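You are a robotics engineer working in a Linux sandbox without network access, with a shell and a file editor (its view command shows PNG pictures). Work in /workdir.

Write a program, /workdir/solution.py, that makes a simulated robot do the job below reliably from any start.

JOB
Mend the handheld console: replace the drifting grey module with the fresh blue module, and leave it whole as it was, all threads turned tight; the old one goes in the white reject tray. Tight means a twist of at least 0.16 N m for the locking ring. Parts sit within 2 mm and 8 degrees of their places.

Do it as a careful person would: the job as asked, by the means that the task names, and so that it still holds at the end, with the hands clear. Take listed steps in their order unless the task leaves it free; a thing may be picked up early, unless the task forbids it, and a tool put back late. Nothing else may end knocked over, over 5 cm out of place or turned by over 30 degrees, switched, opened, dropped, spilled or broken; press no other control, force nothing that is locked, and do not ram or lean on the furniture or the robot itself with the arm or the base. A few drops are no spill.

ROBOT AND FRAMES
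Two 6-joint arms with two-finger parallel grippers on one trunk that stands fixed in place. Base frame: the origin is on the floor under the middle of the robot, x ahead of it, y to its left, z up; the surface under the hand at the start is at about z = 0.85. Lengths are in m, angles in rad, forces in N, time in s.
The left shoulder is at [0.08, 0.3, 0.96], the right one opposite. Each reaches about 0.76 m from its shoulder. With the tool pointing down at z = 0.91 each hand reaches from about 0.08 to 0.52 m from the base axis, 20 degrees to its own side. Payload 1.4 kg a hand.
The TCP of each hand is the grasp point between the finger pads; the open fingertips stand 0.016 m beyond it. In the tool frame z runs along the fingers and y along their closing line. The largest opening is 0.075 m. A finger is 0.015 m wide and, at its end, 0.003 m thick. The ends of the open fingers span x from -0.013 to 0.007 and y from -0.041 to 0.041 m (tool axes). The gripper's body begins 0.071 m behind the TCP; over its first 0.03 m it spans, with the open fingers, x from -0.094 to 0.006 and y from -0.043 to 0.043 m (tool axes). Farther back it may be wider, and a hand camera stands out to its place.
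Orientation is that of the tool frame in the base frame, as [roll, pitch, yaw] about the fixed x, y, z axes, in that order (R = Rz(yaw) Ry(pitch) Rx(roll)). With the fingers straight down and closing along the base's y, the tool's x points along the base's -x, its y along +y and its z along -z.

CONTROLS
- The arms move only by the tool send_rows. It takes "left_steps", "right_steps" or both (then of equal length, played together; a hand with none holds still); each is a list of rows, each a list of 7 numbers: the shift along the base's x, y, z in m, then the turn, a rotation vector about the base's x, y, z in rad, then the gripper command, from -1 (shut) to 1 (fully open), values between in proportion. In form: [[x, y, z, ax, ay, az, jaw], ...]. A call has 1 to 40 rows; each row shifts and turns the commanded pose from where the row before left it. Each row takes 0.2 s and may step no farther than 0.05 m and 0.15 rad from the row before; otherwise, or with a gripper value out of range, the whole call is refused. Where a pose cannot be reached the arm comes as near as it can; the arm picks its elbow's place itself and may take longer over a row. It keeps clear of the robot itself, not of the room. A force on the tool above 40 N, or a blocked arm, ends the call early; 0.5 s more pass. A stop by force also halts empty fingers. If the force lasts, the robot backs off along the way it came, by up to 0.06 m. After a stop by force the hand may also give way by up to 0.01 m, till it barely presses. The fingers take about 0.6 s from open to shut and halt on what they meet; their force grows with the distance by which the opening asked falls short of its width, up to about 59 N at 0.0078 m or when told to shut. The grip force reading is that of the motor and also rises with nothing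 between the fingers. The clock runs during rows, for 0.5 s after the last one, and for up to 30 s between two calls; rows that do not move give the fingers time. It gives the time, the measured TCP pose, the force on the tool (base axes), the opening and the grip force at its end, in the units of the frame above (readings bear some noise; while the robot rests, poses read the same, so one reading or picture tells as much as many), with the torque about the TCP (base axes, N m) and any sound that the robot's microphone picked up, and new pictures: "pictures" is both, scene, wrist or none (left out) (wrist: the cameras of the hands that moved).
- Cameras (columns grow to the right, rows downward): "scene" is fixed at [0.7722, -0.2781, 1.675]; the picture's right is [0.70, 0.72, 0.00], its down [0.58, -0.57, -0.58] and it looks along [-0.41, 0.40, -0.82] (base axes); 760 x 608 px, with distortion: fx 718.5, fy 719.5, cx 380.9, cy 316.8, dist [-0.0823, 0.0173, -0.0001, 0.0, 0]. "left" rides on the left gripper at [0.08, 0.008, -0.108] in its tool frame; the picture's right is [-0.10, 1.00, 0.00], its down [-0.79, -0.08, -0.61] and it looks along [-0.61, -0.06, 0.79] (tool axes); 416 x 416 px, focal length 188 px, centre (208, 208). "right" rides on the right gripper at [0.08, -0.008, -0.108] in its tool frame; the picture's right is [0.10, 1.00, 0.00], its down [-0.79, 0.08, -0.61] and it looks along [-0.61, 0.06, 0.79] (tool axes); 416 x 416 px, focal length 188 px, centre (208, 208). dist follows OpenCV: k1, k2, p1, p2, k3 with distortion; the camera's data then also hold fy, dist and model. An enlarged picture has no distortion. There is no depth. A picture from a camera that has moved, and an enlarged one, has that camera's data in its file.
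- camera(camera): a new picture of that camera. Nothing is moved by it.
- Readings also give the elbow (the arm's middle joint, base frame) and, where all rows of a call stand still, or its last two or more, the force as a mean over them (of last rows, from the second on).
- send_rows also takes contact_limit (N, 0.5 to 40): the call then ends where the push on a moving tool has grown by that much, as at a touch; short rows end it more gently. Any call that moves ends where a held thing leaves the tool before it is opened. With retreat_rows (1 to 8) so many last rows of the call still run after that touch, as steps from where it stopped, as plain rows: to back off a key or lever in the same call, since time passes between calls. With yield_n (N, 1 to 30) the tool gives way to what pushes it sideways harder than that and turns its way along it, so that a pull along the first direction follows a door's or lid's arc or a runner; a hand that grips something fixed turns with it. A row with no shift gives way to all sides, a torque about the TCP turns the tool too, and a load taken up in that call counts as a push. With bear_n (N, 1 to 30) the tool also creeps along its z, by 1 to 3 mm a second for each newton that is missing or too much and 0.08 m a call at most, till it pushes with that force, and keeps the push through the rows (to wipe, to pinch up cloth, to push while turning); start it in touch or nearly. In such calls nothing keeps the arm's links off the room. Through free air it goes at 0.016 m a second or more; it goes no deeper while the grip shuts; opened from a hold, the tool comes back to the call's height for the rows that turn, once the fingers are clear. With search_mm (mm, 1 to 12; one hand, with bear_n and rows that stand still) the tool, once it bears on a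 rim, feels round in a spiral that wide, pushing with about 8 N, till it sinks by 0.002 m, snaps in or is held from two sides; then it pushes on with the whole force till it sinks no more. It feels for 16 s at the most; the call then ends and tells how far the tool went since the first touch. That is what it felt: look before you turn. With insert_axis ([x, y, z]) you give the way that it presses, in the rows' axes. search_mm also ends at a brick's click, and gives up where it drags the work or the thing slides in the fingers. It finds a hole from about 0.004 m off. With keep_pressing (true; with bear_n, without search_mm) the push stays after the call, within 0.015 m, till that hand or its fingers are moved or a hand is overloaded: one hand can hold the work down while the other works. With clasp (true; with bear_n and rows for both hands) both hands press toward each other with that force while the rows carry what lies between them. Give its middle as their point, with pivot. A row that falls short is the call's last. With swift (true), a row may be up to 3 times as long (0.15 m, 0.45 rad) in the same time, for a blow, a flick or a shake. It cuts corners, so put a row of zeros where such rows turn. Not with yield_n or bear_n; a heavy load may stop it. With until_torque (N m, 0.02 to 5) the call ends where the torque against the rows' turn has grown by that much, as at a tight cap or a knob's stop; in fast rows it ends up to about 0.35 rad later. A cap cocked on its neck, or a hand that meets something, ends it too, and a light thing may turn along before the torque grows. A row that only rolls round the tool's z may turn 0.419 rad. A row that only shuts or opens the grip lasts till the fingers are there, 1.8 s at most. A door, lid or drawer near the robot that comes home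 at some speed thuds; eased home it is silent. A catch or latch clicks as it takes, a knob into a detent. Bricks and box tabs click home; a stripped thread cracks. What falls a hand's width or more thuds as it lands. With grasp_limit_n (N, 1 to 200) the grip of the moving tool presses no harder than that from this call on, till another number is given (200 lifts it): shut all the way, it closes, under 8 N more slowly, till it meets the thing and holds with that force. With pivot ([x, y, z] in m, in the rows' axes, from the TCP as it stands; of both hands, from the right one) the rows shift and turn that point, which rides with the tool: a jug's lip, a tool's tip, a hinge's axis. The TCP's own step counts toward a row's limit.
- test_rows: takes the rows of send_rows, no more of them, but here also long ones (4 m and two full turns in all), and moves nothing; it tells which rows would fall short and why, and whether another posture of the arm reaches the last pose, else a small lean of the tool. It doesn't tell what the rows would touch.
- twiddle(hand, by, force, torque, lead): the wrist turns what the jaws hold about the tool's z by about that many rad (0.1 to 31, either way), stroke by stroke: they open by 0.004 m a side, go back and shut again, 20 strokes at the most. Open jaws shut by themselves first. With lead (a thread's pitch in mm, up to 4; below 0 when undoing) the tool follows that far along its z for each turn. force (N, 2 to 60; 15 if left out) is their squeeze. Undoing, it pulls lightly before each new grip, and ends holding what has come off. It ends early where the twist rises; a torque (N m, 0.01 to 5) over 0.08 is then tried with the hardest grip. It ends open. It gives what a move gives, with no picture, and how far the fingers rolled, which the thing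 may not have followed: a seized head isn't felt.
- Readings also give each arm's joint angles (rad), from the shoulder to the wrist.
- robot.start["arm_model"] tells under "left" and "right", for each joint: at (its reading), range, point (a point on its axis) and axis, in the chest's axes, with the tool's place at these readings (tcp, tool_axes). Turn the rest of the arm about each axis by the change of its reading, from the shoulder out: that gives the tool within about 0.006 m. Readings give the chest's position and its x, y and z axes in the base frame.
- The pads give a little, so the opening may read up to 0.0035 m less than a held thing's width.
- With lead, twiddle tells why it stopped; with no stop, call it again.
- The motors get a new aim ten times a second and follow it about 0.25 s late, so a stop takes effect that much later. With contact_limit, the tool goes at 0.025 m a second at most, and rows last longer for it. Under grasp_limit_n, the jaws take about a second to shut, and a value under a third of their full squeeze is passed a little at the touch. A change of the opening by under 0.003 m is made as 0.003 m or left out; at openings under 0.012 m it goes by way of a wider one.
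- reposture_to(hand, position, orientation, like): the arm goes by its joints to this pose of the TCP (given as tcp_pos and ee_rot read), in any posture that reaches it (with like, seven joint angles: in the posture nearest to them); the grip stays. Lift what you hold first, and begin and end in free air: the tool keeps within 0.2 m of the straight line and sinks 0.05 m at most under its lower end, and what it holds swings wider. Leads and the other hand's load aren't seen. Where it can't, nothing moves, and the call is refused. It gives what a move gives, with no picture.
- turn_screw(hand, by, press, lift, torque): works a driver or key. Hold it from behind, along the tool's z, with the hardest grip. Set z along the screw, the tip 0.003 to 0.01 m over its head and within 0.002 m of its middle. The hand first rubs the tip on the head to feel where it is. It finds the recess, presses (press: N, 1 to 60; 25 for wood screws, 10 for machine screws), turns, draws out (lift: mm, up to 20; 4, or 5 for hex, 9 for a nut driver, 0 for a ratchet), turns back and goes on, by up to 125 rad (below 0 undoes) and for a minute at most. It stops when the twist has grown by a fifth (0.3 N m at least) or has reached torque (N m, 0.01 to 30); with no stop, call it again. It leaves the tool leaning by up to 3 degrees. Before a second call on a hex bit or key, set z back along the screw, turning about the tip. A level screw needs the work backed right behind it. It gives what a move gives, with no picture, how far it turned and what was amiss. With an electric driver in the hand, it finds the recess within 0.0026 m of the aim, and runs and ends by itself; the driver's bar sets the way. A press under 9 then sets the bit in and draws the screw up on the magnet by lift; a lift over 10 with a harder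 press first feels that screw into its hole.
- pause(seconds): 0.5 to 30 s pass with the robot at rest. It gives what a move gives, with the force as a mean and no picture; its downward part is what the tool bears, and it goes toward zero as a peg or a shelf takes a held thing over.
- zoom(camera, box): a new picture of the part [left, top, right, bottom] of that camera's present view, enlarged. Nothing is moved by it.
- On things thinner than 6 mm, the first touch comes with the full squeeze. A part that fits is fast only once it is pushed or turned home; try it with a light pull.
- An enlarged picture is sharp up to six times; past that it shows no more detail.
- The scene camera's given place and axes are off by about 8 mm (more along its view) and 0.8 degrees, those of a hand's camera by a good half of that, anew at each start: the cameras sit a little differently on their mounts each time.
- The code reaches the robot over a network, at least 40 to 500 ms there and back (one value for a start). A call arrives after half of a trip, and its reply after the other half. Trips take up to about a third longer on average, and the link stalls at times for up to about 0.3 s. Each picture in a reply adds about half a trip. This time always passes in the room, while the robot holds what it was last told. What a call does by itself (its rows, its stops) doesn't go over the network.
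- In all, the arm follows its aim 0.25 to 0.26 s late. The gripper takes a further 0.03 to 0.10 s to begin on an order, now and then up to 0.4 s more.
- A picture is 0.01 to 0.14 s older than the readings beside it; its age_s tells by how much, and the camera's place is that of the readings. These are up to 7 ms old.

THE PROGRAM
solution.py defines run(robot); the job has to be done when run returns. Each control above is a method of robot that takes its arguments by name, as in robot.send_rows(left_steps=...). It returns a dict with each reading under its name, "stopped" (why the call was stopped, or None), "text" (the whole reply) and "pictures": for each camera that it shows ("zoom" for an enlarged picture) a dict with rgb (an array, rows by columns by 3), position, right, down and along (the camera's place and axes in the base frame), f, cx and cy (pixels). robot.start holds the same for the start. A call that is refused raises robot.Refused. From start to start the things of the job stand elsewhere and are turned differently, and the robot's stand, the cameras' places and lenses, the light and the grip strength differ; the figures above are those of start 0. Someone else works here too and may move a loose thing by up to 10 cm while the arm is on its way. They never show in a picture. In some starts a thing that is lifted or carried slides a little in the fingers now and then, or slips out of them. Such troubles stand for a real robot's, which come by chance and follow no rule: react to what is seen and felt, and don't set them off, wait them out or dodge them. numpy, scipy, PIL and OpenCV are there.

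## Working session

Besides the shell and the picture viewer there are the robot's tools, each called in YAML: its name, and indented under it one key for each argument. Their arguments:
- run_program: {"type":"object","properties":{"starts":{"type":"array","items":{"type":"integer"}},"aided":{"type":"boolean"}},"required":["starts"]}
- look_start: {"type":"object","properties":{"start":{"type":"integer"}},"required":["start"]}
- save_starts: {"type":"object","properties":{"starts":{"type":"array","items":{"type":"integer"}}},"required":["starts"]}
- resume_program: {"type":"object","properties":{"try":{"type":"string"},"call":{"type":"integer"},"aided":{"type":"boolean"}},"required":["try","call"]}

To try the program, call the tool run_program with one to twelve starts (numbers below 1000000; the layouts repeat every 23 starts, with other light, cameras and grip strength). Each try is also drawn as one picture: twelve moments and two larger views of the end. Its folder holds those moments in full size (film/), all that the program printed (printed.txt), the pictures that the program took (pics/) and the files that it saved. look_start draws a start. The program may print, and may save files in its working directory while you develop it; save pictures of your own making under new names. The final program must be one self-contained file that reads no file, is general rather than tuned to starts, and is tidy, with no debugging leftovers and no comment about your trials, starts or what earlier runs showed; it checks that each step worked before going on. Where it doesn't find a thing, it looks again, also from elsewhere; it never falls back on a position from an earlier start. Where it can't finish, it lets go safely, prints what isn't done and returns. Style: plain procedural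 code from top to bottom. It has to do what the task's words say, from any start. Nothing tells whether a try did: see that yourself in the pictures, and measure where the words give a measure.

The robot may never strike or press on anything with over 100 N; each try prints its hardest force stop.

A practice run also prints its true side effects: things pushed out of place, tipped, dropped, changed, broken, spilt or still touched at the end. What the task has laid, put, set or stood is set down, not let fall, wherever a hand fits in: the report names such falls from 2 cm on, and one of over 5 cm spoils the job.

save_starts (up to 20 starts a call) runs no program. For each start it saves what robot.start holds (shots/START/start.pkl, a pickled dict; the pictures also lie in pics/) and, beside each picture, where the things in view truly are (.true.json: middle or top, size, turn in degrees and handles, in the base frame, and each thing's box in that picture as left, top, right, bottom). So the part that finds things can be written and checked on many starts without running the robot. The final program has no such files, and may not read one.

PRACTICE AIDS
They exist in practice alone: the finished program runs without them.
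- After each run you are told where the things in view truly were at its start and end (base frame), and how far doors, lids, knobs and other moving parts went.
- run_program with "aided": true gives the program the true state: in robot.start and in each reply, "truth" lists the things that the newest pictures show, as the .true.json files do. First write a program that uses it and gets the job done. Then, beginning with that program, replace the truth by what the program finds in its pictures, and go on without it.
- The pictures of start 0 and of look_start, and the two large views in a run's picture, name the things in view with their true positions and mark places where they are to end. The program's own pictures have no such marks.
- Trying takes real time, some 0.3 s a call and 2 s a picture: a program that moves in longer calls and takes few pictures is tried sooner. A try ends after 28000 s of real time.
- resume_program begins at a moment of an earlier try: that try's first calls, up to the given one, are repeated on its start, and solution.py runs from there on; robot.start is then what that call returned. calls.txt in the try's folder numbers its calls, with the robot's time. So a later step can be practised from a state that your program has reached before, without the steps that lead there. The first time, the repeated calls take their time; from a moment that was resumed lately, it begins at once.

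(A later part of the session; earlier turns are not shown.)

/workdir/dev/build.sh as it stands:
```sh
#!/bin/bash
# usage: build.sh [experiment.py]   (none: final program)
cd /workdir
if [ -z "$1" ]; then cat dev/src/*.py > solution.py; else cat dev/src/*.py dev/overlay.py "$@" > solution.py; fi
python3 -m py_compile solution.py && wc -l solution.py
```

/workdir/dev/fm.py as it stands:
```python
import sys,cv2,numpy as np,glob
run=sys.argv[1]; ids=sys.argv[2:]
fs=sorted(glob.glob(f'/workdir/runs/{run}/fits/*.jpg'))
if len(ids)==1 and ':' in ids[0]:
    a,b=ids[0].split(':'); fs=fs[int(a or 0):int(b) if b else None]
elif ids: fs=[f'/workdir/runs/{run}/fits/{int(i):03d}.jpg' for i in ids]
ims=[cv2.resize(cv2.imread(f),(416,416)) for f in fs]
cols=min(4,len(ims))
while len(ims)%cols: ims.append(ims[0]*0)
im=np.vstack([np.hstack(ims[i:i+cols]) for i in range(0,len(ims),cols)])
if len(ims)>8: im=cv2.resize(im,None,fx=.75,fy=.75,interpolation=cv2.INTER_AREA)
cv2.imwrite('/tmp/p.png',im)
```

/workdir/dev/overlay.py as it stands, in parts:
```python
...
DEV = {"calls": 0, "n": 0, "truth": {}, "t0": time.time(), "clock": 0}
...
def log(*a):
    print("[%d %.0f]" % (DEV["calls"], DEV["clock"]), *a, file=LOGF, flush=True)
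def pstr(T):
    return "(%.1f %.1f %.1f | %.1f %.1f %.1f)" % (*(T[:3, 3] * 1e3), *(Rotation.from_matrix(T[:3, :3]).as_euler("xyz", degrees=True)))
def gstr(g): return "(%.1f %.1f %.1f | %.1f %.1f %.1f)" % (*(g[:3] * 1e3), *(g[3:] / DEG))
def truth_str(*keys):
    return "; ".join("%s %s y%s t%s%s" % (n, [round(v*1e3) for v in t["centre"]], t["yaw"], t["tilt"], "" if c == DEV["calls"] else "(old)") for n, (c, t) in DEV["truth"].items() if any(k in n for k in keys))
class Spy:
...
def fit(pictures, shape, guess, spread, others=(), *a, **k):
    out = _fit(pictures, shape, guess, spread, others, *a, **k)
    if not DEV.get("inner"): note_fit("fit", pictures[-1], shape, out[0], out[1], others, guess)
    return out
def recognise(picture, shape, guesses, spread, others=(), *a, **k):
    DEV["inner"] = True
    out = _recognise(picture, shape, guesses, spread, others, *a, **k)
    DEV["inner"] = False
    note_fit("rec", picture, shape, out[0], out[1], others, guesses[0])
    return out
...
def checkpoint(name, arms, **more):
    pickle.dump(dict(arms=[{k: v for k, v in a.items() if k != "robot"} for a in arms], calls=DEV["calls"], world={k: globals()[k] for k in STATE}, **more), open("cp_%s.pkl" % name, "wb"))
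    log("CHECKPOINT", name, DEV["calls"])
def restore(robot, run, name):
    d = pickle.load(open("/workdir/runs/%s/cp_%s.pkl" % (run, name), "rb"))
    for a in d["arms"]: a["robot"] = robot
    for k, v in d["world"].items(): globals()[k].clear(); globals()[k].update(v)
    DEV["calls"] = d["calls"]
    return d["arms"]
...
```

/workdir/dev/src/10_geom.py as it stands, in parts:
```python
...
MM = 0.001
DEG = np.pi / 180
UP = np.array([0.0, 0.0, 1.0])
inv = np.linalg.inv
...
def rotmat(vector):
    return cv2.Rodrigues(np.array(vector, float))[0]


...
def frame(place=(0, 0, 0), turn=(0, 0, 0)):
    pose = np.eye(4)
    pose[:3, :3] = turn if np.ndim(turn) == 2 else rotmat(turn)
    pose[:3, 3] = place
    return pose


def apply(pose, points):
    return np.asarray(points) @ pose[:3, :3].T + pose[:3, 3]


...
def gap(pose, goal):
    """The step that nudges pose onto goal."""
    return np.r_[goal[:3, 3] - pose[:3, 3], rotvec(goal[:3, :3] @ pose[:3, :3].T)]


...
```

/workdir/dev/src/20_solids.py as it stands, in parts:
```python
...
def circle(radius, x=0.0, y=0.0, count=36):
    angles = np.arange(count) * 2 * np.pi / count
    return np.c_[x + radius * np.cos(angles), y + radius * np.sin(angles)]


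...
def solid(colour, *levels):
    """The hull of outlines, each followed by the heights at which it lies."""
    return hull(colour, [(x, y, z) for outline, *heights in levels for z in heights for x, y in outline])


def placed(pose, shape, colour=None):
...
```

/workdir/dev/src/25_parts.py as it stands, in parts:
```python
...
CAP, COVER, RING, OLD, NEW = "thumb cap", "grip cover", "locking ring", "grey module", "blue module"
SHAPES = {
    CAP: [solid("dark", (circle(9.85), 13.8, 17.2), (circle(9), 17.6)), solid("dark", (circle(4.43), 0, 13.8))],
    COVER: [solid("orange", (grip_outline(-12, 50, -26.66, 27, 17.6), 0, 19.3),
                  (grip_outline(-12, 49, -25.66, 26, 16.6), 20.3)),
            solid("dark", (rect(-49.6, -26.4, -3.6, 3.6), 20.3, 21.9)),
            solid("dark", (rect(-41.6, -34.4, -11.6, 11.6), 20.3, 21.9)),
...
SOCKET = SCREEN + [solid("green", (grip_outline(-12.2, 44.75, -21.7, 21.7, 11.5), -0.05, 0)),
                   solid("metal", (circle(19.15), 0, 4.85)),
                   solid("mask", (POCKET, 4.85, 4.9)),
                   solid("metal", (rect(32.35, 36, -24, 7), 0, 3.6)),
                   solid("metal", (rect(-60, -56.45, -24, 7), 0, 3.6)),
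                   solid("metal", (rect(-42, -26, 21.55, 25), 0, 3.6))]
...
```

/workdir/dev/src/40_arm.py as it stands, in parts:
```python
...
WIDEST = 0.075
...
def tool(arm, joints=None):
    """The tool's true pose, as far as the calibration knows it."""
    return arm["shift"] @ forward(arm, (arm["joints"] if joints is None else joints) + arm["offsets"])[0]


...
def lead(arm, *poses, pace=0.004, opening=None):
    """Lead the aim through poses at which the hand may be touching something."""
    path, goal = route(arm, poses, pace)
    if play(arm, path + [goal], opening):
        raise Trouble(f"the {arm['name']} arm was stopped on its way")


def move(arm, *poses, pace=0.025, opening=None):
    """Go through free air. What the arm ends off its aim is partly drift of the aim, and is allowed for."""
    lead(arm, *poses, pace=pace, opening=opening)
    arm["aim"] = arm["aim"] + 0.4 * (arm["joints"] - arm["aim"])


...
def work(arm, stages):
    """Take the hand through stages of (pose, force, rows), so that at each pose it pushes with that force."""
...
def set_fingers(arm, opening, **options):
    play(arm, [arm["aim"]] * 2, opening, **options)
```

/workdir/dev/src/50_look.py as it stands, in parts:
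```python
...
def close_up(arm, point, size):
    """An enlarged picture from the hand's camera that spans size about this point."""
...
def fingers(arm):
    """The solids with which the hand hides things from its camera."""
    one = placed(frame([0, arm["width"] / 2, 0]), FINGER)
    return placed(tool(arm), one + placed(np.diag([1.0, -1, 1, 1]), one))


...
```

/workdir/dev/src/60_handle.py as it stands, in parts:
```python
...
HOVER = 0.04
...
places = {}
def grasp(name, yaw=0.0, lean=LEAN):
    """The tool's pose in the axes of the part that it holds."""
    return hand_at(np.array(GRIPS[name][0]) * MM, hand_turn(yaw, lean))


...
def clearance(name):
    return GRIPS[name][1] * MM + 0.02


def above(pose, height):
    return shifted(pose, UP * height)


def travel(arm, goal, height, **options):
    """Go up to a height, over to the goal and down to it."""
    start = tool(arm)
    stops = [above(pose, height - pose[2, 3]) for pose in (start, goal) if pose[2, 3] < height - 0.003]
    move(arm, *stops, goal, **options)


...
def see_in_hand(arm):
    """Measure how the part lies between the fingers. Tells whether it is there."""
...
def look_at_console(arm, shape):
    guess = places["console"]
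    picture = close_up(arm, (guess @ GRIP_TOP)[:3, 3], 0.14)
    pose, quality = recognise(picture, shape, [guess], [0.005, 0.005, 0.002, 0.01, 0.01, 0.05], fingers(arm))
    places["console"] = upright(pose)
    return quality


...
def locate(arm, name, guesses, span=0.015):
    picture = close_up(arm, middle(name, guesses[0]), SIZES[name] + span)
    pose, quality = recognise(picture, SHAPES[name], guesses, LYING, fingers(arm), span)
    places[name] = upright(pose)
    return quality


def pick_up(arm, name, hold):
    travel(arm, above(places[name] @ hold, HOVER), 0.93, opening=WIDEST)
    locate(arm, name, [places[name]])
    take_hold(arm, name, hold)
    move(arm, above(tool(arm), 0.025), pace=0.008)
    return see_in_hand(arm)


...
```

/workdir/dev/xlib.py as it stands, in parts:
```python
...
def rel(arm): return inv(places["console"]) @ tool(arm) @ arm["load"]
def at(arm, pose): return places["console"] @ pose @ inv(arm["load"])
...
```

```bash
cd /workdir; cat runs/032_start0/log.txt | cut -c1-400 | grep -v "move l"; python3 dev/fm.py 032_start0 0:8
```

```text
[280 466] twists [0.02, 0.08, 0.09, 0.11, 0.1, 0.12, 0.08, 0.07, 0.09, 0.1, 0.08, 0.06, 0.06, 0.12, 0.11, 0.04, 0.08, 0.09, 0.12, 0.1, 0.03, 0.13, 0.06, 0.12, 0.11, 0.14, 0.09, 0.1, 0.1, 0.05, 0.08, 0.1, 0.1, 0.08, 0.07, 0.05, 0.12, 0.09, 0.08, 0.08, 0.08, 0.11, 0.07, 0.14, 0.09, 0.08, 0.15, 0.09, 0.12, 0.07, 0.11, 0.21, 0.29, 0.37]
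[284 471]   rec#1 shape9 q=0.90 (427.3 115.7 864.5 | 0.6 -0.2 0.4) d(1.7 0.8 0.6 | 0.0 0.0 -0.3)
[285 471]   rec#2 lockingring q=0.83 (427.6 115.6 864.0 | -0.0 0.0 0.4) d(0.3 -0.1 -0.5 | -0.0 0.0 -0.1)
[285 471] ring (0.3 -0.1 -0.5 | 0.0 0.0 -0.1) locking ring [432, 114, 872] y-120.0 t0; handheld console [420, 23, 873] y-90.0 t0
[287 476]   rec#3 gripcover q=1.00 (406.7 341.3 848.2 | 0.7 0.3 -0.4) d(0.2 -0.2 -1.8 | 0.7 0.3 -0.3)
[291 482]   fit#4 gripcover q=1.00 (406.7 340.8 873.8 | 1.1 0.2 -0.7) d(-1.1 -0.7 -0.6 | 0.9 0.4 0.3)
[291 482] cover w 0.053 (-1.1 -0.7 -0.6 | 0.9 0.4 0.3)
[292 485] CHECKPOINT cover 292
[293 485]   fit#5 gripcover q=0.96 (426.9 117.2 894.0 | 0.2 0.2 0.6) d(-0.1 0.1 0.0 | 0.3 0.1 0.0)
[294 485]   fit#6 shape9 q=1.00 (426.4 114.7 864.2 | 0.1 -0.1 0.1) d(-0.9 -1.0 -0.3 | 0.1 -0.1 -0.3)
[294 485] * high (0.5 2.6 29.8 | 0.1 0.4 0.4) console grip cover [421, 116, 905] y-89.0 t0; handheld console [420, 23, 873] y-90.0 t0
[295 487] try 0 0 0 (-0.2 1.0 11.8 | -0.0 0.1 -0.0)
[296 490] down (-0.8 0.0 0.3 | -0.2 0.2 -0.2)
[297 490]   fit#7 gripcover q=0.99 (425.6 114.6 864.5 | -0.2 0.1 -0.0) d(-0.1 -0.1 0.0 | -0.2 0.1 -0.0)
[297 490]     console grip cover [420, 114, 875] y-90.0 t1; handheld console [420, 23, 873] y-90.0 t0
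[299 494] try 1 0 0 (0.7 0.2 13.2 | -0.1 -0.1 0.2)
[300 497] down (0.2 -0.6 2.5 | 0.2 0.1 -0.1)
[301 497]   fit#8 gripcover q=0.99 (426.7 114.1 866.7 | 0.2 0.0 0.0) d(0.0 -0.0 0.0 | -0.1 -0.0 -0.0)
[301 497]     console grip cover [420, 113, 878] y-90.0 t0; handheld console [420, 23, 873] y-90.0 t0
[303 500] try 0 1 0 (0.4 0.7 10.4 | 0.1 0.2 -0.1)
[304 503] down (-0.7 0.5 0.3 | 0.1 0.1 -0.2)
[305 503]   fit#9 gripcover q=0.99 (425.7 115.2 864.5 | 0.3 0.1 -0.1) d(-0.0 0.0 -0.0 | 0.1 0.1 -0.0)
[305 503]     console grip cover [420, 114, 875] y-90.0 t0; handheld console [420, 23, 873] y-90.0 t0
[307 507] try -1 0 0 (0.4 -1.0 11.6 | -0.2 -0.3 -0.2)
[308 510] down (-1.6 -0.6 2.8 | 0.1 0.3 0.0)
[309 510]   fit#10 gripcover q=0.99 (424.8 114.1 867.1 | 0.1 0.2 0.1) d(-0.0 -0.0 0.0 | -0.1 -0.0 -0.0)
[309 510]     console grip cover [419, 114, 878] y-90.0 t0; handheld console [420, 23, 873] y-90.0 t0
[311 513] try 0 -1 0 (-1.1 -0.4 13.3 | 0.0 0.0 0.1)
[312 516] down (-0.5 -1.3 2.7 | 0.2 0.3 -0.2)
[313 516]   fit#11 gripcover q=1.00 (425.9 113.4 866.9 | 0.3 0.2 -0.1) d(0.0 0.0 -0.0 | 0.0 -0.0 0.0)
[313 516]     console grip cover [420, 113, 878] y-90.0 t0; handheld console [420, 23, 873] y-90.0 t0
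[315 520] try 0 0 1.5 (-0.9 -0.1 10.9 | 0.2 0.1 1.5)
[316 523] down (-0.6 -0.5 3.0 | 0.1 0.1 1.4)
[317 523]   fit#12 gripcover q=0.99 (425.8 114.1 867.2 | 0.1 0.0 1.5) d(-0.0 -0.0 0.0 | -0.1 0.0 -0.0)
[317 523]     console grip cover [419, 113, 878] y-88.0 t0; handheld console [420, 23, 873] y-90.0 t0
[319 526] try 2 2 0 (4.4 0.1 13.5 | -0.0 -0.5 0.1)
[320 529] down (0.4 1.3 -0.0 | -0.2 0.4 -0.0)
[321 529]   fit#13 gripcover q=1.00 (426.8 115.9 864.2 | -0.0 0.4 0.1) d(-0.0 0.0 -0.0 | 0.1 0.0 -0.0)
[321 529]     console grip cover [420, 114, 875] y-90.0 t0; handheld console [421, 23, 873] y-90.0 t0
[322 531] right [1.1, -0.1, 24.3] [0.4163, -0.0093, 0.879]
[323 533]    >> stopped in row 4 (left hand): the force on the tool changed by as much as was asked; the commanded pose now lies on the row's line, as far along as the tool got stopped in row 4 (left hand): the force on the tool changed by as much as was asked; the commanded pose now lies on the row's line, as far along as the tool got
[323 533] right [0.8, 0.4, 1.8] [0.4204, -0.0046, 0.8864]  0.59, 0.0, 1.508, 0.67, 1.279, 0.709]
right_elbow: [0.204, -0.216, 1.1789]
left joints allow a turn about the tool's z of: [2.618, -1.396]
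chest position: [0.0, -0.0, 0.9599]
chest axes: [[1.0, 0.0, 0.0], [0.0, 1.0, 0.0], [0.0, 0.0, 1.0]]
stopped in row 4 (left hand): the force on the tool changed by as much as was asked; the commanded pose now lies on the row's line, as far along as the tool got
```

View /tmp/p.png

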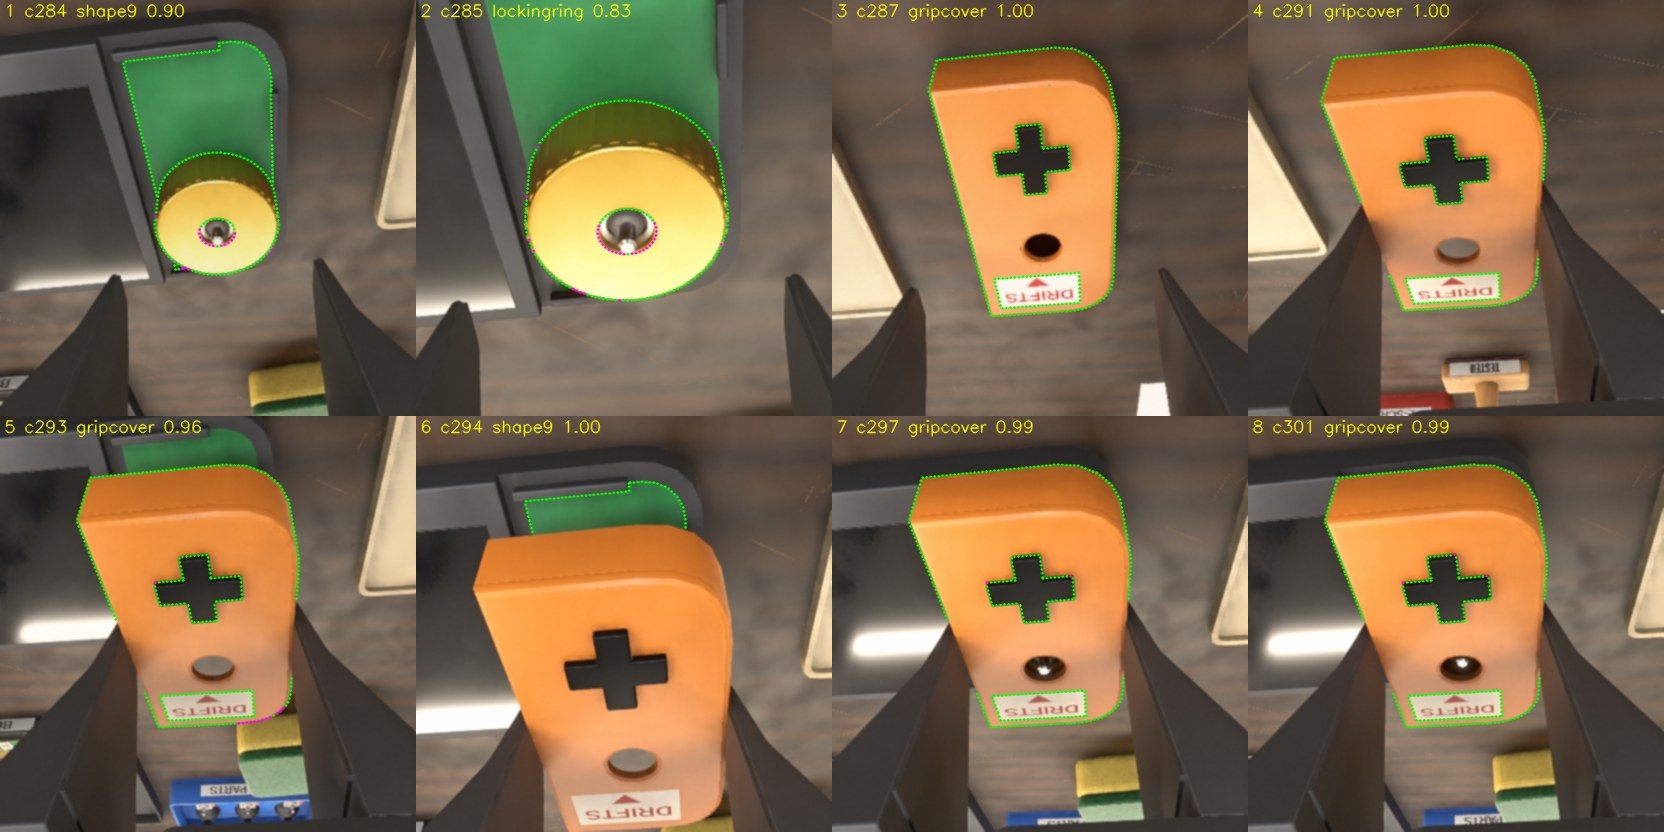

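```bash
cd /workdir; cat >> dev/xlib.py <<'EOF'
def toed(toe, x, y, z, rx, ry, yaw=0):
    toe = np.r_[toe, 0] * MM; turn = rotmat(np.array([rx, ry, 0]) * DEG)
    return frame(toe + np.array([x, y, z]) * MM - turn @ toe, turn) @ frame(turn=UP * yaw * DEG)
def sight2(left, shape, tag, size=0.14):
    see_in_hand(left); guess = places["console"]
    picture = close_up(left, apply(guess, [-0.012, 0, 0]), size)
    others = fingers(left) + placed(tool(left) @ left["load"], SHAPES[left["holds"]], "mask")
    places["console"] = fit([picture], shape, guess, [0.003, 0.003, 0.001, 0.01, 0.01, 0.03], others, reach=3 * MM)[0]
    log("*", tag, pstr(rel(left)), truth_str(left["holds"].split()[-1], "handheld"))
EOF
cat > dev/x11.py <<'EOF'
def run(robot):
    robot = Spy(robot); DEV["keep"] = False
    left, right = restore(robot, "032_start0", "cover")
    sight2(left, SOCKET + SHAPES[RING], "high")
    errs = [(1, 0, 0), (0, 1, 0), (-1, 0, 0), (0, -1, 0), (0, 0, 1), (0, 0, -1), (1, -1, 0), (-1, -1, -0.5), (0, 0, 0)]
    for k, (dx, dy, yaw) in enumerate(errs):
        P = lambda x, y, z, t: at(left, toed((-62, 27), x + dx, y + dy, z, -3 * t, -2 * t, yaw))
        move(left, P(-2, 2, 9, 1), pace=0.008)
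        work(left, [(P(-2, 2, 1.5, 1), (0, 0, 0), 6), (P(-2, 2, 1.5, 1), (0, 0, -3), 3)]); log("down", dx, dy, yaw, pstr(rel(left)))
        work(left, [(P(0, 0, 1.5, 1), (2.5, -2, -3), 8)]); log("slid", pstr(rel(left)))
        work(left, [(P(0, 0, 1, 0), (1.5, -1, -4), 6), (P(0, 0, 1, 0), (0, 0, -2), 3)])
        see_in_hand(left); log("flat", pstr(rel(left)), truth_str("cover", "handheld"))
        if k < len(errs) - 1: lead(left, P(0, 0, 10, 0))
    for f in (8, 14, 18, 22, 26, 30):
        work(left, [(P(0, 0, 0, 0), (0, 0, -f), 4)]); log("push", f, pstr(rel(left)))
        if "heard" in left["news"]: break
    work(left, [(P(0, 0, 0, 0), (0, 0, 0), 10)])
    set_fingers(left, WIDEST); left["holds"] = None
    move(left, above(tool(left), 0.035), pace=0.008)
    look_at_console(left, SHAPES[COVER]); log(truth_str("cover", "handheld"))
    pick_up(left, CAP, grasp(CAP)); log("cap w", left["width"], gstr(gap(np.eye(4), grasp(CAP) @ left["load"])), truth_str("cap"))
    travel(left, at(left, frame([0, 0, 0.04])), 0.92)
    checkpoint("cap", (left, right))
    for dx, dy in [(0, 0), (1, 0), (0, 1), (-1, 0), (0, -1), (1.5, 1.5), (-2, 0)]:
        P = lambda z: at(left, frame(np.array([dx, dy, z]) * MM))
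        move(left, P(27), pace=0.008); sight2(left, SHAPES[COVER], "hover %s %s" % (dx, dy))
        work(left, [(P(18), (0, 0, 0), 6), (P(18), (0, 0, -3), 3), (P(18), (0, 0, -2), 2)])
        see_in_hand(left); log("down", pstr(rel(left)), truth_str("cap", "cover"))
        lead(left, P(27))
    print("done", time.time() - DEV["t0"])
EOF
dev/build.sh dev/xlib.py dev/x11.py
```

```text
1012 solution.py
```

resume_program:
  try: "032_start0"
  call: 292
  aided: true

```text
start 0: the program ran to its end; ended at 657 s after 114 calls; force stops 0; side effects: handheld is still touched; handheld thumb is still touched; picture: runs/033_start0/film.png
truly, at the start (base frame, m): fresh blue module middle [0.521, 0.292, 0.861], turned 77.0 degrees; console grip cover middle [0.42, 0.111, 0.874], turned -90.0 degrees; console thumb cap middle [0.432, 0.111, 0.887], turned -90.0 degrees; white reject tray top [0.41, -0.185, 0.854], turned -90.0 degrees; spares tray middle [0.41, 0.225, 0.853], turned -90.0 degrees; white reject tray middle [0.41, -0.185, 0.853], turned -90.0 degrees; rubber stamp middle [0.615, 0.335, 0.889], turned -90.0 degrees; board brush middle [0.595, -0.2, 0.867], turned -10.0 degrees; repair ticket middle [0.587, 0.45, 0.85], turned -90.0 degrees; sponge middle [0.6, 0.17, 0.866]; handheld console middle [0.42, 0.02, 0.873], turned -90.0 degrees; ink pad middle [0.7, 0.445, 0.858], turned -90.0 degrees; flux-stained main board middle [0.613, -0.05, 0.854], turned -90.0 degrees; scrap tray middle [0.72, 0.25, 0.867], turned -90.0 degrees; worn joystick module middle [0.723, 0.272, 0.863], turned -90.0 degrees; new joystick module middle [0.696, 0.16, 0.863], turned -90.0 degrees
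truly, at the end (base frame, m): fresh blue module middle [0.428, 0.114, 0.875], turned -88.0 degrees; locking ring middle [0.428, 0.115, 0.872], turned -118.0 degrees; console grip cover middle [0.417, 0.115, 0.875], turned -88.0 degrees; console thumb cap middle [0.428, 0.114, 0.9], turned -89.0 degrees; drifting grey module middle [0.332, 0.009, 0.861], turned -89.0 degrees; white reject tray top [0.41, -0.185, 0.854], turned -90.0 degrees; handheld console middle [0.419, 0.023, 0.873], turned -88.0 degrees; spares tray middle [0.41, 0.225, 0.853], turned -90.0 degrees; white reject tray middle [0.41, -0.185, 0.853], turned -90.0 degrees; sponge middle [0.6, 0.17, 0.866]; flux-stained main board middle [0.613, -0.05, 0.854], turned -90.0 degrees; board tray middle [0.655, -0.05, 0.856], turned -90.0 degrees; board brush middle [0.595, -0.2, 0.867], turned -10.0 degrees; unsoldered main board middle [0.701, -0.05, 0.854], turned -90.0 degrees; new joystick module middle [0.696, 0.122, 0.863], turned -90.0 degrees; new joystick module middle [0.696, 0.084, 0.863], turned -90.0 degrees
done 405.16303873062134
```

```bash
cd /workdir; cat runs/033_start0/log.txt | cut -c1-200 | grep -v "move l" | grep -v "fit#.*cover" | sed 's/console grip //; s/handheld //; s/console thumb //'; python3 dev/fm.py 033_start0 11:19
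```

```text
[294 0]   fit#2 shape9 q=1.00 (426.4 114.7 864.2 | 0.1 -0.1 0.2) d(-0.8 -1.0 -0.3 | 0.1 -0.1 -0.3)
[294 0] * high (0.5 2.6 29.8 | 0.1 0.4 0.4) cover [421, 116, 905] y-89.0 t0; console [420, 23, 873] y-90.0 t0
[296 490] down 1 0 0 (-3.2 2.0 2.9 | -3.2 -1.7 0.0)
[297 492] slid (-0.6 -0.7 2.0 | -3.0 -1.2 -0.0)
[299 495] flat (-1.0 1.3 0.0 | -0.3 0.7 0.2) cover [419, 114, 876] y-90.0 t1; console [420, 23, 873] y-89.0 t0
[302 501] down 0 1 0 (-4.1 2.5 3.8 | -3.2 -1.6 -0.1)
[303 503] slid (-1.5 0.5 1.8 | -3.2 -1.4 0.4)
[305 506] flat (-2.2 0.6 0.2 | -0.5 0.5 0.4) cover [418, 114, 876] y-89.0 t1; console [419, 23, 873] y-89.0 t0
[308 512] down -1 0 0 (-6.1 2.7 2.4 | -3.1 -1.4 -0.1)
[309 514] slid (-2.5 -0.7 1.7 | -3.2 -1.5 0.3)
[311 517] flat (-2.9 1.5 0.2 | -0.2 0.5 0.8) cover [417, 114, 875] y-89.0 t1; console [419, 23, 873] y-89.0 t0
[314 523] down 0 -1 0 (-4.9 2.4 3.0 | -2.8 -1.5 -0.0)
[315 525] slid (-2.5 -0.2 1.7 | -2.8 -1.2 0.5)
[317 528] flat (-2.7 0.7 0.2 | -0.1 0.6 0.6) cover [417, 114, 875] y-89.0 t0; console [419, 23, 873] y-89.0 t0
[320 534] down 0 0 1 (-5.0 2.7 2.4 | -3.1 -1.6 0.8)
[321 536] slid (-3.4 0.1 1.6 | -3.0 -1.0 1.1)
[323 539] flat (-3.7 1.6 0.1 | -0.2 0.6 1.2) cover [416, 114, 875] y-89.0 t1; console [419, 23, 873] y-88.0 t0
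[326 545] down 0 0 -1 (-4.0 3.3 3.1 | -3.1 -1.6 -1.1)
[327 548] slid (-3.6 0.5 3.1 | -3.0 -1.1 -1.2)
[329 550] flat (-2.5 -0.1 2.0 | -0.7 0.2 -1.4) cover [417, 114, 878] y-91.0 t1; console [419, 23, 873] y-88.0 t0
[332 556] down 1 -1 0 (-4.3 3.0 2.8 | -2.9 -1.4 0.1)
[333 558] slid (-3.4 -0.9 1.8 | -2.9 -0.8 -0.1)
[335 561] flat (-2.0 -0.3 2.3 | -0.4 0.3 0.1) cover [418, 113, 878] y-90.0 t1; console [419, 23, 873] y-88.0 t0
[338 567] down -1 -1 -0.5 (-5.8 2.5 2.9 | -2.9 -1.5 -0.5)
[339 569] slid (-3.0 -0.2 2.2 | -3.2 -1.2 -0.0)
[341 572] flat (-2.7 -1.0 2.2 | -0.6 0.2 -0.6) cover [418, 113, 878] y-90.0 t1; console [419, 23, 873] y-88.0 t0
[344 578] down 0 0 0 (-4.5 3.0 3.0 | -3.2 -1.8 -0.0)
[345 580] slid (-3.1 -0.6 1.6 | -3.1 -1.1 0.2)
[347 583] flat (-2.2 -0.0 2.3 | -0.5 0.3 0.1) cover [418, 114, 878] y-90.0 t1; console [419, 23, 873] y-88.0 t0
[348 585] push 8 (-2.3 0.5 1.2 | -0.3 0.4 -0.1)
[349 587] push 14 (-2.9 0.6 0.1 | -0.2 0.5 -0.1)
[350 588] push 18 (-3.6 0.4 -0.6 | -0.2 0.9 -0.2)
[351 590] push 22 (-5.1 0.4 -1.6 | -0.3 1.1 -0.1)
[352 592] push 26 (-7.0 1.4 -4.1 | -0.2 1.6 -0.2)
[353 593] push 30 (-8.6 2.0 -8.2 | 0.0 2.4 -0.1)
[357 600]   rec#12 gripcover q=0.99 (423.5 116.3 864.5 | 0.1 0.1 1.6) d(-2.9 1.6 0.3 | 0.1 0.2 1.4)
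[357 600] cover [417, 114, 875] y-88.0 t0; console [419, 23, 873] y-88.0 t0
[359 602]   rec#13 thumbcap q=0.86 (319.4 213.8 850.0 | 0.2 -0.4 -0.2) d(-0.6 1.2 -0.0 | 0.2 -0.4 -0.1)
[363 608]   fit#14 thumbcap q=0.40 (319.8 214.8 876.6 | -0.1 -1.4 -0.2) d(-0.0 1.4 0.4 | 0.2 -0.9 -0.1)
[363 608] cap w 0.0087 (-0.0 1.4 0.4 | 0.2 -0.9 -0.1) cap [326, 210, 887] y-90.0 t1
[364 610] CHECKPOINT cap 364
[366 611]   fit#15 thumbcap q=0.96 (425.0 114.5 892.1 | 1.0 -0.5 1.5) d(0.6 -2.2 -0.4 | 0.9 -0.6 -0.2)
[367 611] * hover 0 0 (1.1 -2.5 27.7 | 0.9 -0.7 -0.1) console [419, 23, 873] y-88.0 t0; cap [430, 112, 901] y-88.0 t1
[369 615]   fit#17 thumbcap q=0.95 (425.0 116.8 885.1 | -0.5 0.1 1.7) d(-0.5 0.0 0.4 | -0.6 0.1 0.1)
[369 615] down (1.3 -0.2 20.7 | -0.6 -0.2 0.1) cover [417, 115, 875] y-88.0 t0; cap [431, 114, 895] y-88.0 t2
[372 618]   fit#18 thumbcap q=0.98 (425.8 117.1 893.6 | -0.3 0.0 1.7) d(0.2 -0.0 -0.1 | -0.2 -0.1 0.1)
[373 618] * hover 1 0 (2.1 0.5 29.4 | -0.5 -0.3 0.2) console [419, 23, 873] y-88.0 t0; cap [432, 115, 903] y-88.0 t2
[375 622]   fit#20 thumbcap q=0.98 (425.7 116.5 884.9 | 0.1 0.1 1.7) d(0.0 0.0 -0.1 | 0.1 -0.1 0.2)
[375 622] down (2.0 -0.2 20.7 | -0.0 -0.1 0.2) cover [417, 115, 875] y-88.0 t0; cap [432, 115, 895] y-88.0 t2
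[378 625]   fit#21 thumbcap q=0.97 (423.6 117.2 889.4 | 0.1 0.8 1.1) d(-0.3 -0.0 0.2 | -0.0 0.4 -0.1)
[379 625] * hover 0 1 (0.5 1.3 25.1 | -0.1 0.5 -0.3) console [419, 23, 873] y-88.0 t0; cap [430, 116, 898] y-89.0 t2
[381 628]   fit#23 thumbcap q=0.95 (423.4 118.0 884.9 | 0.1 0.0 1.6) d(0.1 -0.0 -0.1 | -0.1 -0.1 -0.0)
[381 628] down (0.3 2.1 20.7 | -0.1 -0.2 0.1) cover [417, 115, 875] y-88.0 t0; cap [430, 116, 895] y-88.0 t2
[384 632]   fit#24 thumbcap q=0.98 (423.8 116.3 893.0 | 0.2 0.0 1.6) d(-0.1 0.0 0.1 | 0.1 -0.0 0.1)
[385 632] * hover -1 0 (0.7 0.7 28.9 | -0.1 -0.3 0.2) console [419, 23, 873] y-88.0 t0; cap [430, 115, 902] y-88.0 t2
[387 635]   fit#26 thumbcap q=0.75 (421.8 115.7 879.4 | 0.4 -0.1 1.5) d(0.2 -0.0 -0.2 | -0.0 -0.5 0.0)
[387 635] down (-1.2 0.1 15.3 | 0.2 -0.4 0.1) cover [417, 115, 875] y-88.0 t0; cap [428, 115, 889] y-88.0 t2
[390 638]   fit#27 thumbcap q=0.99 (422.4 115.5 890.9 | 0.3 0.7 1.8) d(-0.0 0.0 -0.0 | -0.1 0.5 0.1)
[391 638] * hover 0 -1 (-0.9 -0.5 26.7 | -0.0 0.4 0.3) console [419, 23, 873] y-88.0 t0; cap [429, 114, 900] y-88.0 t2
[393 642]   fit#29 thumbcap q=0.92 (422.6 115.8 883.6 | 0.7 0.6 1.2) d(-0.1 0.1 0.1 | 0.3 -0.0 -0.1)
[393 642] down (-0.6 -0.3 19.4 | 0.5 0.3 -0.3) cover [417, 115, 875] y-88.0 t0; cap [429, 114, 893] y-89.0 t2
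[396 645]   fit#30 thumbcap q=0.98 (424.9 115.7 891.4 | 0.1 0.2 1.6) d(-0.2 -0.1 0.2 | -0.2 -0.0 0.1)
[397 645] * hover 1.5 1.5 (1.2 -0.8 27.1 | -0.2 -0.1 -0.0) console [419, 23, 873] y-88.0 t0; cap [431, 114, 900] y-89.0 t2
[399 648]   fit#32 thumbcap q=0.93 (423.2 117.2 884.3 | -0.1 0.7 1.4) d(0.1 -0.1 -0.1 | -0.3 0.1 -0.0)
[399 648] down (-0.3 0.7 20.0 | -0.4 0.4 -0.2) cover [417, 115, 875] y-88.0 t0; cap [429, 115, 894] y-89.0 t2
[402 652]   fit#33 thumbcap q=0.99 (423.0 116.3 890.5 | 0.6 0.3 1.8) d(-0.1 0.1 0.1 | 0.2 0.1 0.1)
[403 652] * hover -2 0 (-0.2 1.0 26.1 | 0.3 -0.0 0.5) console [419, 23, 873] y-88.0 t0; cap [430, 116, 899] y-88.0 t2
[405 655]   fit#35 thumbcap q=0.83 (421.7 115.9 880.5 | 0.3 -0.2 1.2) d(0.1 -0.0 -0.0 | 0.1 -0.5 -0.0)
[405 655] down (-1.4 0.6 16.1 | -0.0 -0.5 -0.1) cover [417, 115, 875] y-88.0 t0; cap [428, 115, 890] y-89.0 t2
```

View /tmp/p.png

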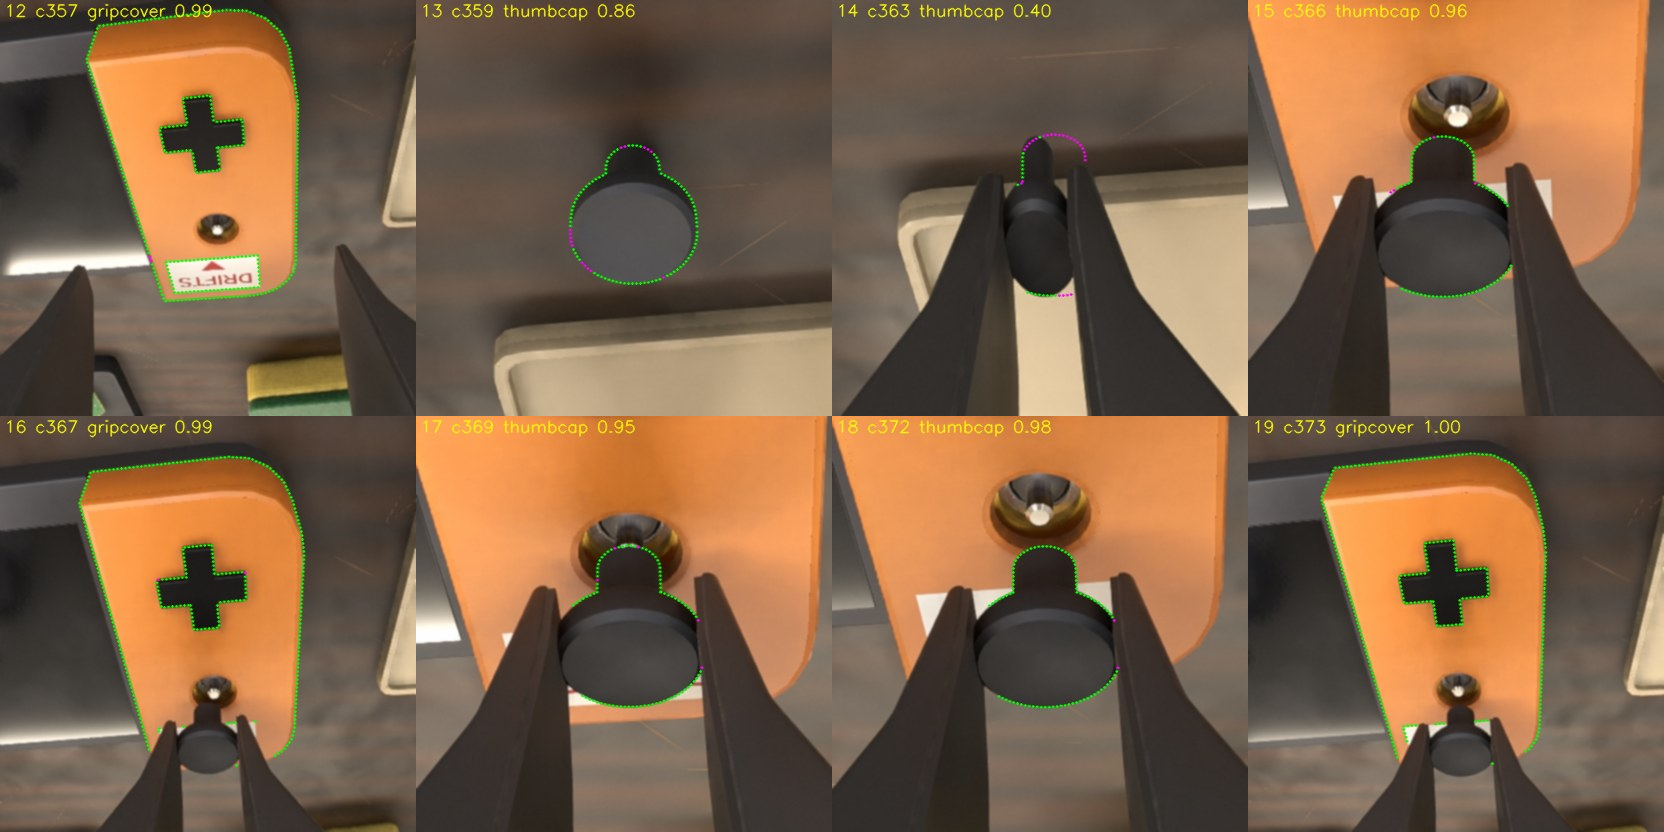

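```bash
cd /workdir; grep "move l" runs/033_start0/log.txt | tail -12 | cut -c1-120; cat > dev/x12.py <<'EOF'
STICK = [solid("white", (circle(1.3, count=16), 21.65, 21.7))]
def run(robot):
    robot = Spy(robot); DEV["keep"] = True
    left, right = restore(robot, "032_start0", "cover")
    sight2(left, SOCKET + SHAPES[RING], "high")
    P = lambda x, y, z, t: at(left, toed((-62, 27), x, y, z, -3 * t, -2 * t, 0.3))
    move(left, P(-2, 2, 9, 1), pace=0.008)
    work(left, [(P(-2, 2, 1.5, 1), (0, 0, 0), 6), (P(-2, 2, 1.5, 1), (0, 0, -3), 3), (P(0, 0, 1.5, 1), (2.5, -2, -3), 8), (P(0, 0, 1, 0), (1.5, -1, -4), 6), (P(0, 0, 1, 0), (0, 0, -2), 3)])
    see_in_hand(left); log("flat", pstr(rel(left)), truth_str("cover", "handheld"))
    for f in (8, 14, 18, 22, 26, 30, 34):
        work(left, [(P(0, 0, 0, 0), (0, 0, -f), 4)]); log("push", f, pstr(rel(left)), DEV["last"]["left_ft_force"])
        if "heard" in left["news"]: break
    work(left, [(P(0, 0, 0, 0), (0, 0, 0), 10)])
    set_fingers(left, WIDEST); left["holds"] = None
    move(left, above(tool(left), 0.035), pace=0.008)
    look_at_console(left, SHAPES[COVER]); log(truth_str("cover", "handheld"))
    hold = grasp(CAP)
    travel(left, above(places[CAP] @ hold, HOVER), 0.93, opening=WIDEST); locate(left, CAP, [places[CAP]])
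    move(left, places[CAP] @ hold, pace=0.008, opening=clearance(CAP)); set_fingers(left, 0.0155); left["holds"], left["load"] = CAP, inv(hold)
    log("w", left["width"], DEV["last"]["left_finger_force"])
    move(left, above(tool(left), 0.025), pace=0.008); see_in_hand(left)
    travel(left, at(left, frame([0, 0, 0.04])), 0.92)
    checkpoint("cap", (left, right))
    errs = [(0, 0), (1, 0), (0, 1), (-1, 0), (0, -1), (1.2, 1.2), (-1.5, 0), (0, 0)]
    for k, (dx, dy) in enumerate(errs):
        move(left, at(left, frame([0, 0, 0.028])), pace=0.008); sight2(left, SHAPES[COVER], "hover %s %s" % (dx, dy))
        pic = close_up(left, apply(places["console"], [0, 0, 0.02]), 0.05)
        tip = recognise(pic, STICK, [places["console"]], [0.002, 0.002, 1e-5, 1e-4, 1e-4, 1e-4], fingers(left) + placed(tool(left) @ left["load"], SHAPES[CAP], "mask"), 0.003)[0]
        places["console"] = frame(tip[:3, 3], places["console"][:3, :3])
        P = lambda z, x=0, y=0: at(left, frame(np.array([dx + x, dy + y, z]) * MM))
        work(left, [(P(23), (0, 0, 0), 4), (P(18), (0, 0, 0), 4), (P(18), (0, 0, -1), 2)]); log("down", pstr(rel(left)))
        if rel(left)[2, 3] > 0.019:
            for r in (1.5, 2.2, 3):
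                work(left, [(P(18, r * np.cos(a), r * np.sin(a)), (0, 0, -1), 1) for a in np.arange(13) * np.pi / 6]); log("orbit", r, pstr(rel(left)))
                if rel(left)[2, 3] < 0.019: break
        work(left, [(P(16), (0, 0, -2), 4)]); see_in_hand(left); log("end", pstr(rel(left)), truth_str("cap", "cover"))
        if k < len(errs) - 1: lead(left, P(28))
    dx = dy = 0
    if rel(left)[2, 3] < 0.018:
        for f in (6, 10, 14, 18, 22, 26):
            work(left, [(P(14.3), (0, 0, -f), 4)]); log("push", f, pstr(rel(left)), DEV["last"]["left_ft_force"])
            if "heard" in left["news"]: break
        work(left, [(P(14.3), (0, 0, 0), 10)]); see_in_hand(left); log("end", pstr(rel(left)), truth_str("cap", "cover"))
    print("done", time.time() - DEV["t0"])
EOF
dev/build.sh dev/xlib.py dev/x12.py
```

```text
[356 600] move l  [416. 116. 916.] err (0.4 0.2 -0.0 | -0.3 -0.2 0.0) w 0.075
[358 602] move l  [320. 213. 906.] err (-1.0 0.9 0.7 | -0.2 0.1 -0.1) w 0.075
[360 605] move l  [319. 214. 865.] err (-0.5 -0.3 -0.5 | -0.0 0.0 -0.1) w 0.04
[362 608] move l  [319. 214. 890.] err (0.3 -0.4 1.6 | -0.2 -0.4 -0.1) w 0.0087
[364 610] move l  [424. 115. 920.] err (-1.5 -0.0 -0.3 | 0.0 -0.2 -0.1) w 0.0087
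[365 611] move l  [424. 115. 907.] err (1.0 0.3 1.0 | 0.1 0.1 0.1) w 0.0174
[371 618] move l  [425. 118. 907.] err (0.7 0.3 2.2 | -0.2 -0.2 0.1) w 0.0186
[377 625] move l  [424. 118. 906.] err (0.3 -0.4 -1.9 | -0.1 0.2 -0.3) w 0.0186
[383 632] move l  [423. 117. 906.] err (1.6 0.6 1.6 | -0.1 -0.2 0.1) w 0.0186
[389 638] move l  [424. 115. 906.] err (-0.7 0.9 -0.2 | 0.0 -0.1 0.3) w 0.0186
[395 645] move l  [425. 118. 906.] err (0.2 -1.7 0.0 | -0.1 -0.1 -0.0) w 0.0186
[401 652] move l  [422. 117. 906.] err (1.4 -0.3 -0.8 | 0.1 -0.1 0.1) w 0.0186
1026 solution.py
```

resume_program:
  try: "032_start0"
  call: 292
  aided: true

```text
start 0: the program ran to its end; ended at 607 s after 91 calls; force stops 0; side effects: handheld is still touched; handheld thumb is still touched; picture: runs/034_start0/film.png
truly, at the start (base frame, m): fresh blue module middle [0.521, 0.292, 0.861], turned 77.0 degrees; console grip cover middle [0.42, 0.111, 0.874], turned -90.0 degrees; console thumb cap middle [0.432, 0.111, 0.887], turned -90.0 degrees; white reject tray top [0.41, -0.185, 0.854], turned -90.0 degrees; spares tray middle [0.41, 0.225, 0.853], turned -90.0 degrees; white reject tray middle [0.41, -0.185, 0.853], turned -90.0 degrees; rubber stamp middle [0.615, 0.335, 0.889], turned -90.0 degrees; board brush middle [0.595, -0.2, 0.867], turned -10.0 degrees; repair ticket middle [0.587, 0.45, 0.85], turned -90.0 degrees; sponge middle [0.6, 0.17, 0.866]; handheld console middle [0.42, 0.02, 0.873], turned -90.0 degrees; ink pad middle [0.7, 0.445, 0.858], turned -90.0 degrees; flux-stained main board middle [0.613, -0.05, 0.854], turned -90.0 degrees; scrap tray middle [0.72, 0.25, 0.867], turned -90.0 degrees; worn joystick module middle [0.723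, 0.272, 0.863], turned -90.0 degrees; new joystick module middle [0.696, 0.16, 0.863], turned -90.0 degrees
truly, at the end (base frame, m): fresh blue module middle [0.431, 0.113, 0.875], turned -89.0 degrees; locking ring middle [0.43, 0.114, 0.872], turned -119.0 degrees; console grip cover middle [0.418, 0.114, 0.874], turned -89.0 degrees; console thumb cap middle [0.43, 0.114, 0.887], turned -89.0 degrees; drifting grey module middle [0.332, 0.009, 0.861], turned -89.0 degrees; white reject tray top [0.41, -0.185, 0.854], turned -90.0 degrees; handheld console middle [0.42, 0.023, 0.873], turned -89.0 degrees; spares tray middle [0.41, 0.225, 0.853], turned -90.0 degrees; white reject tray middle [0.41, -0.185, 0.853], turned -90.0 degrees; sponge middle [0.6, 0.17, 0.866]; flux-stained main board middle [0.613, -0.05, 0.854], turned -90.0 degrees; board tray middle [0.655, -0.05, 0.856], turned -90.0 degrees; board brush middle [0.595, -0.2, 0.867], turned -10.0 degrees; new joystick module middle [0.696, 0.122, 0.863], turned -90.0 degrees; new joystick module middle [0.696, 0.084, 0.863], turned -90.0 degrees; new joystick module middle [0.696, 0.16, 0.863], turned -90.0 degrees
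done 258.30274868011475
```

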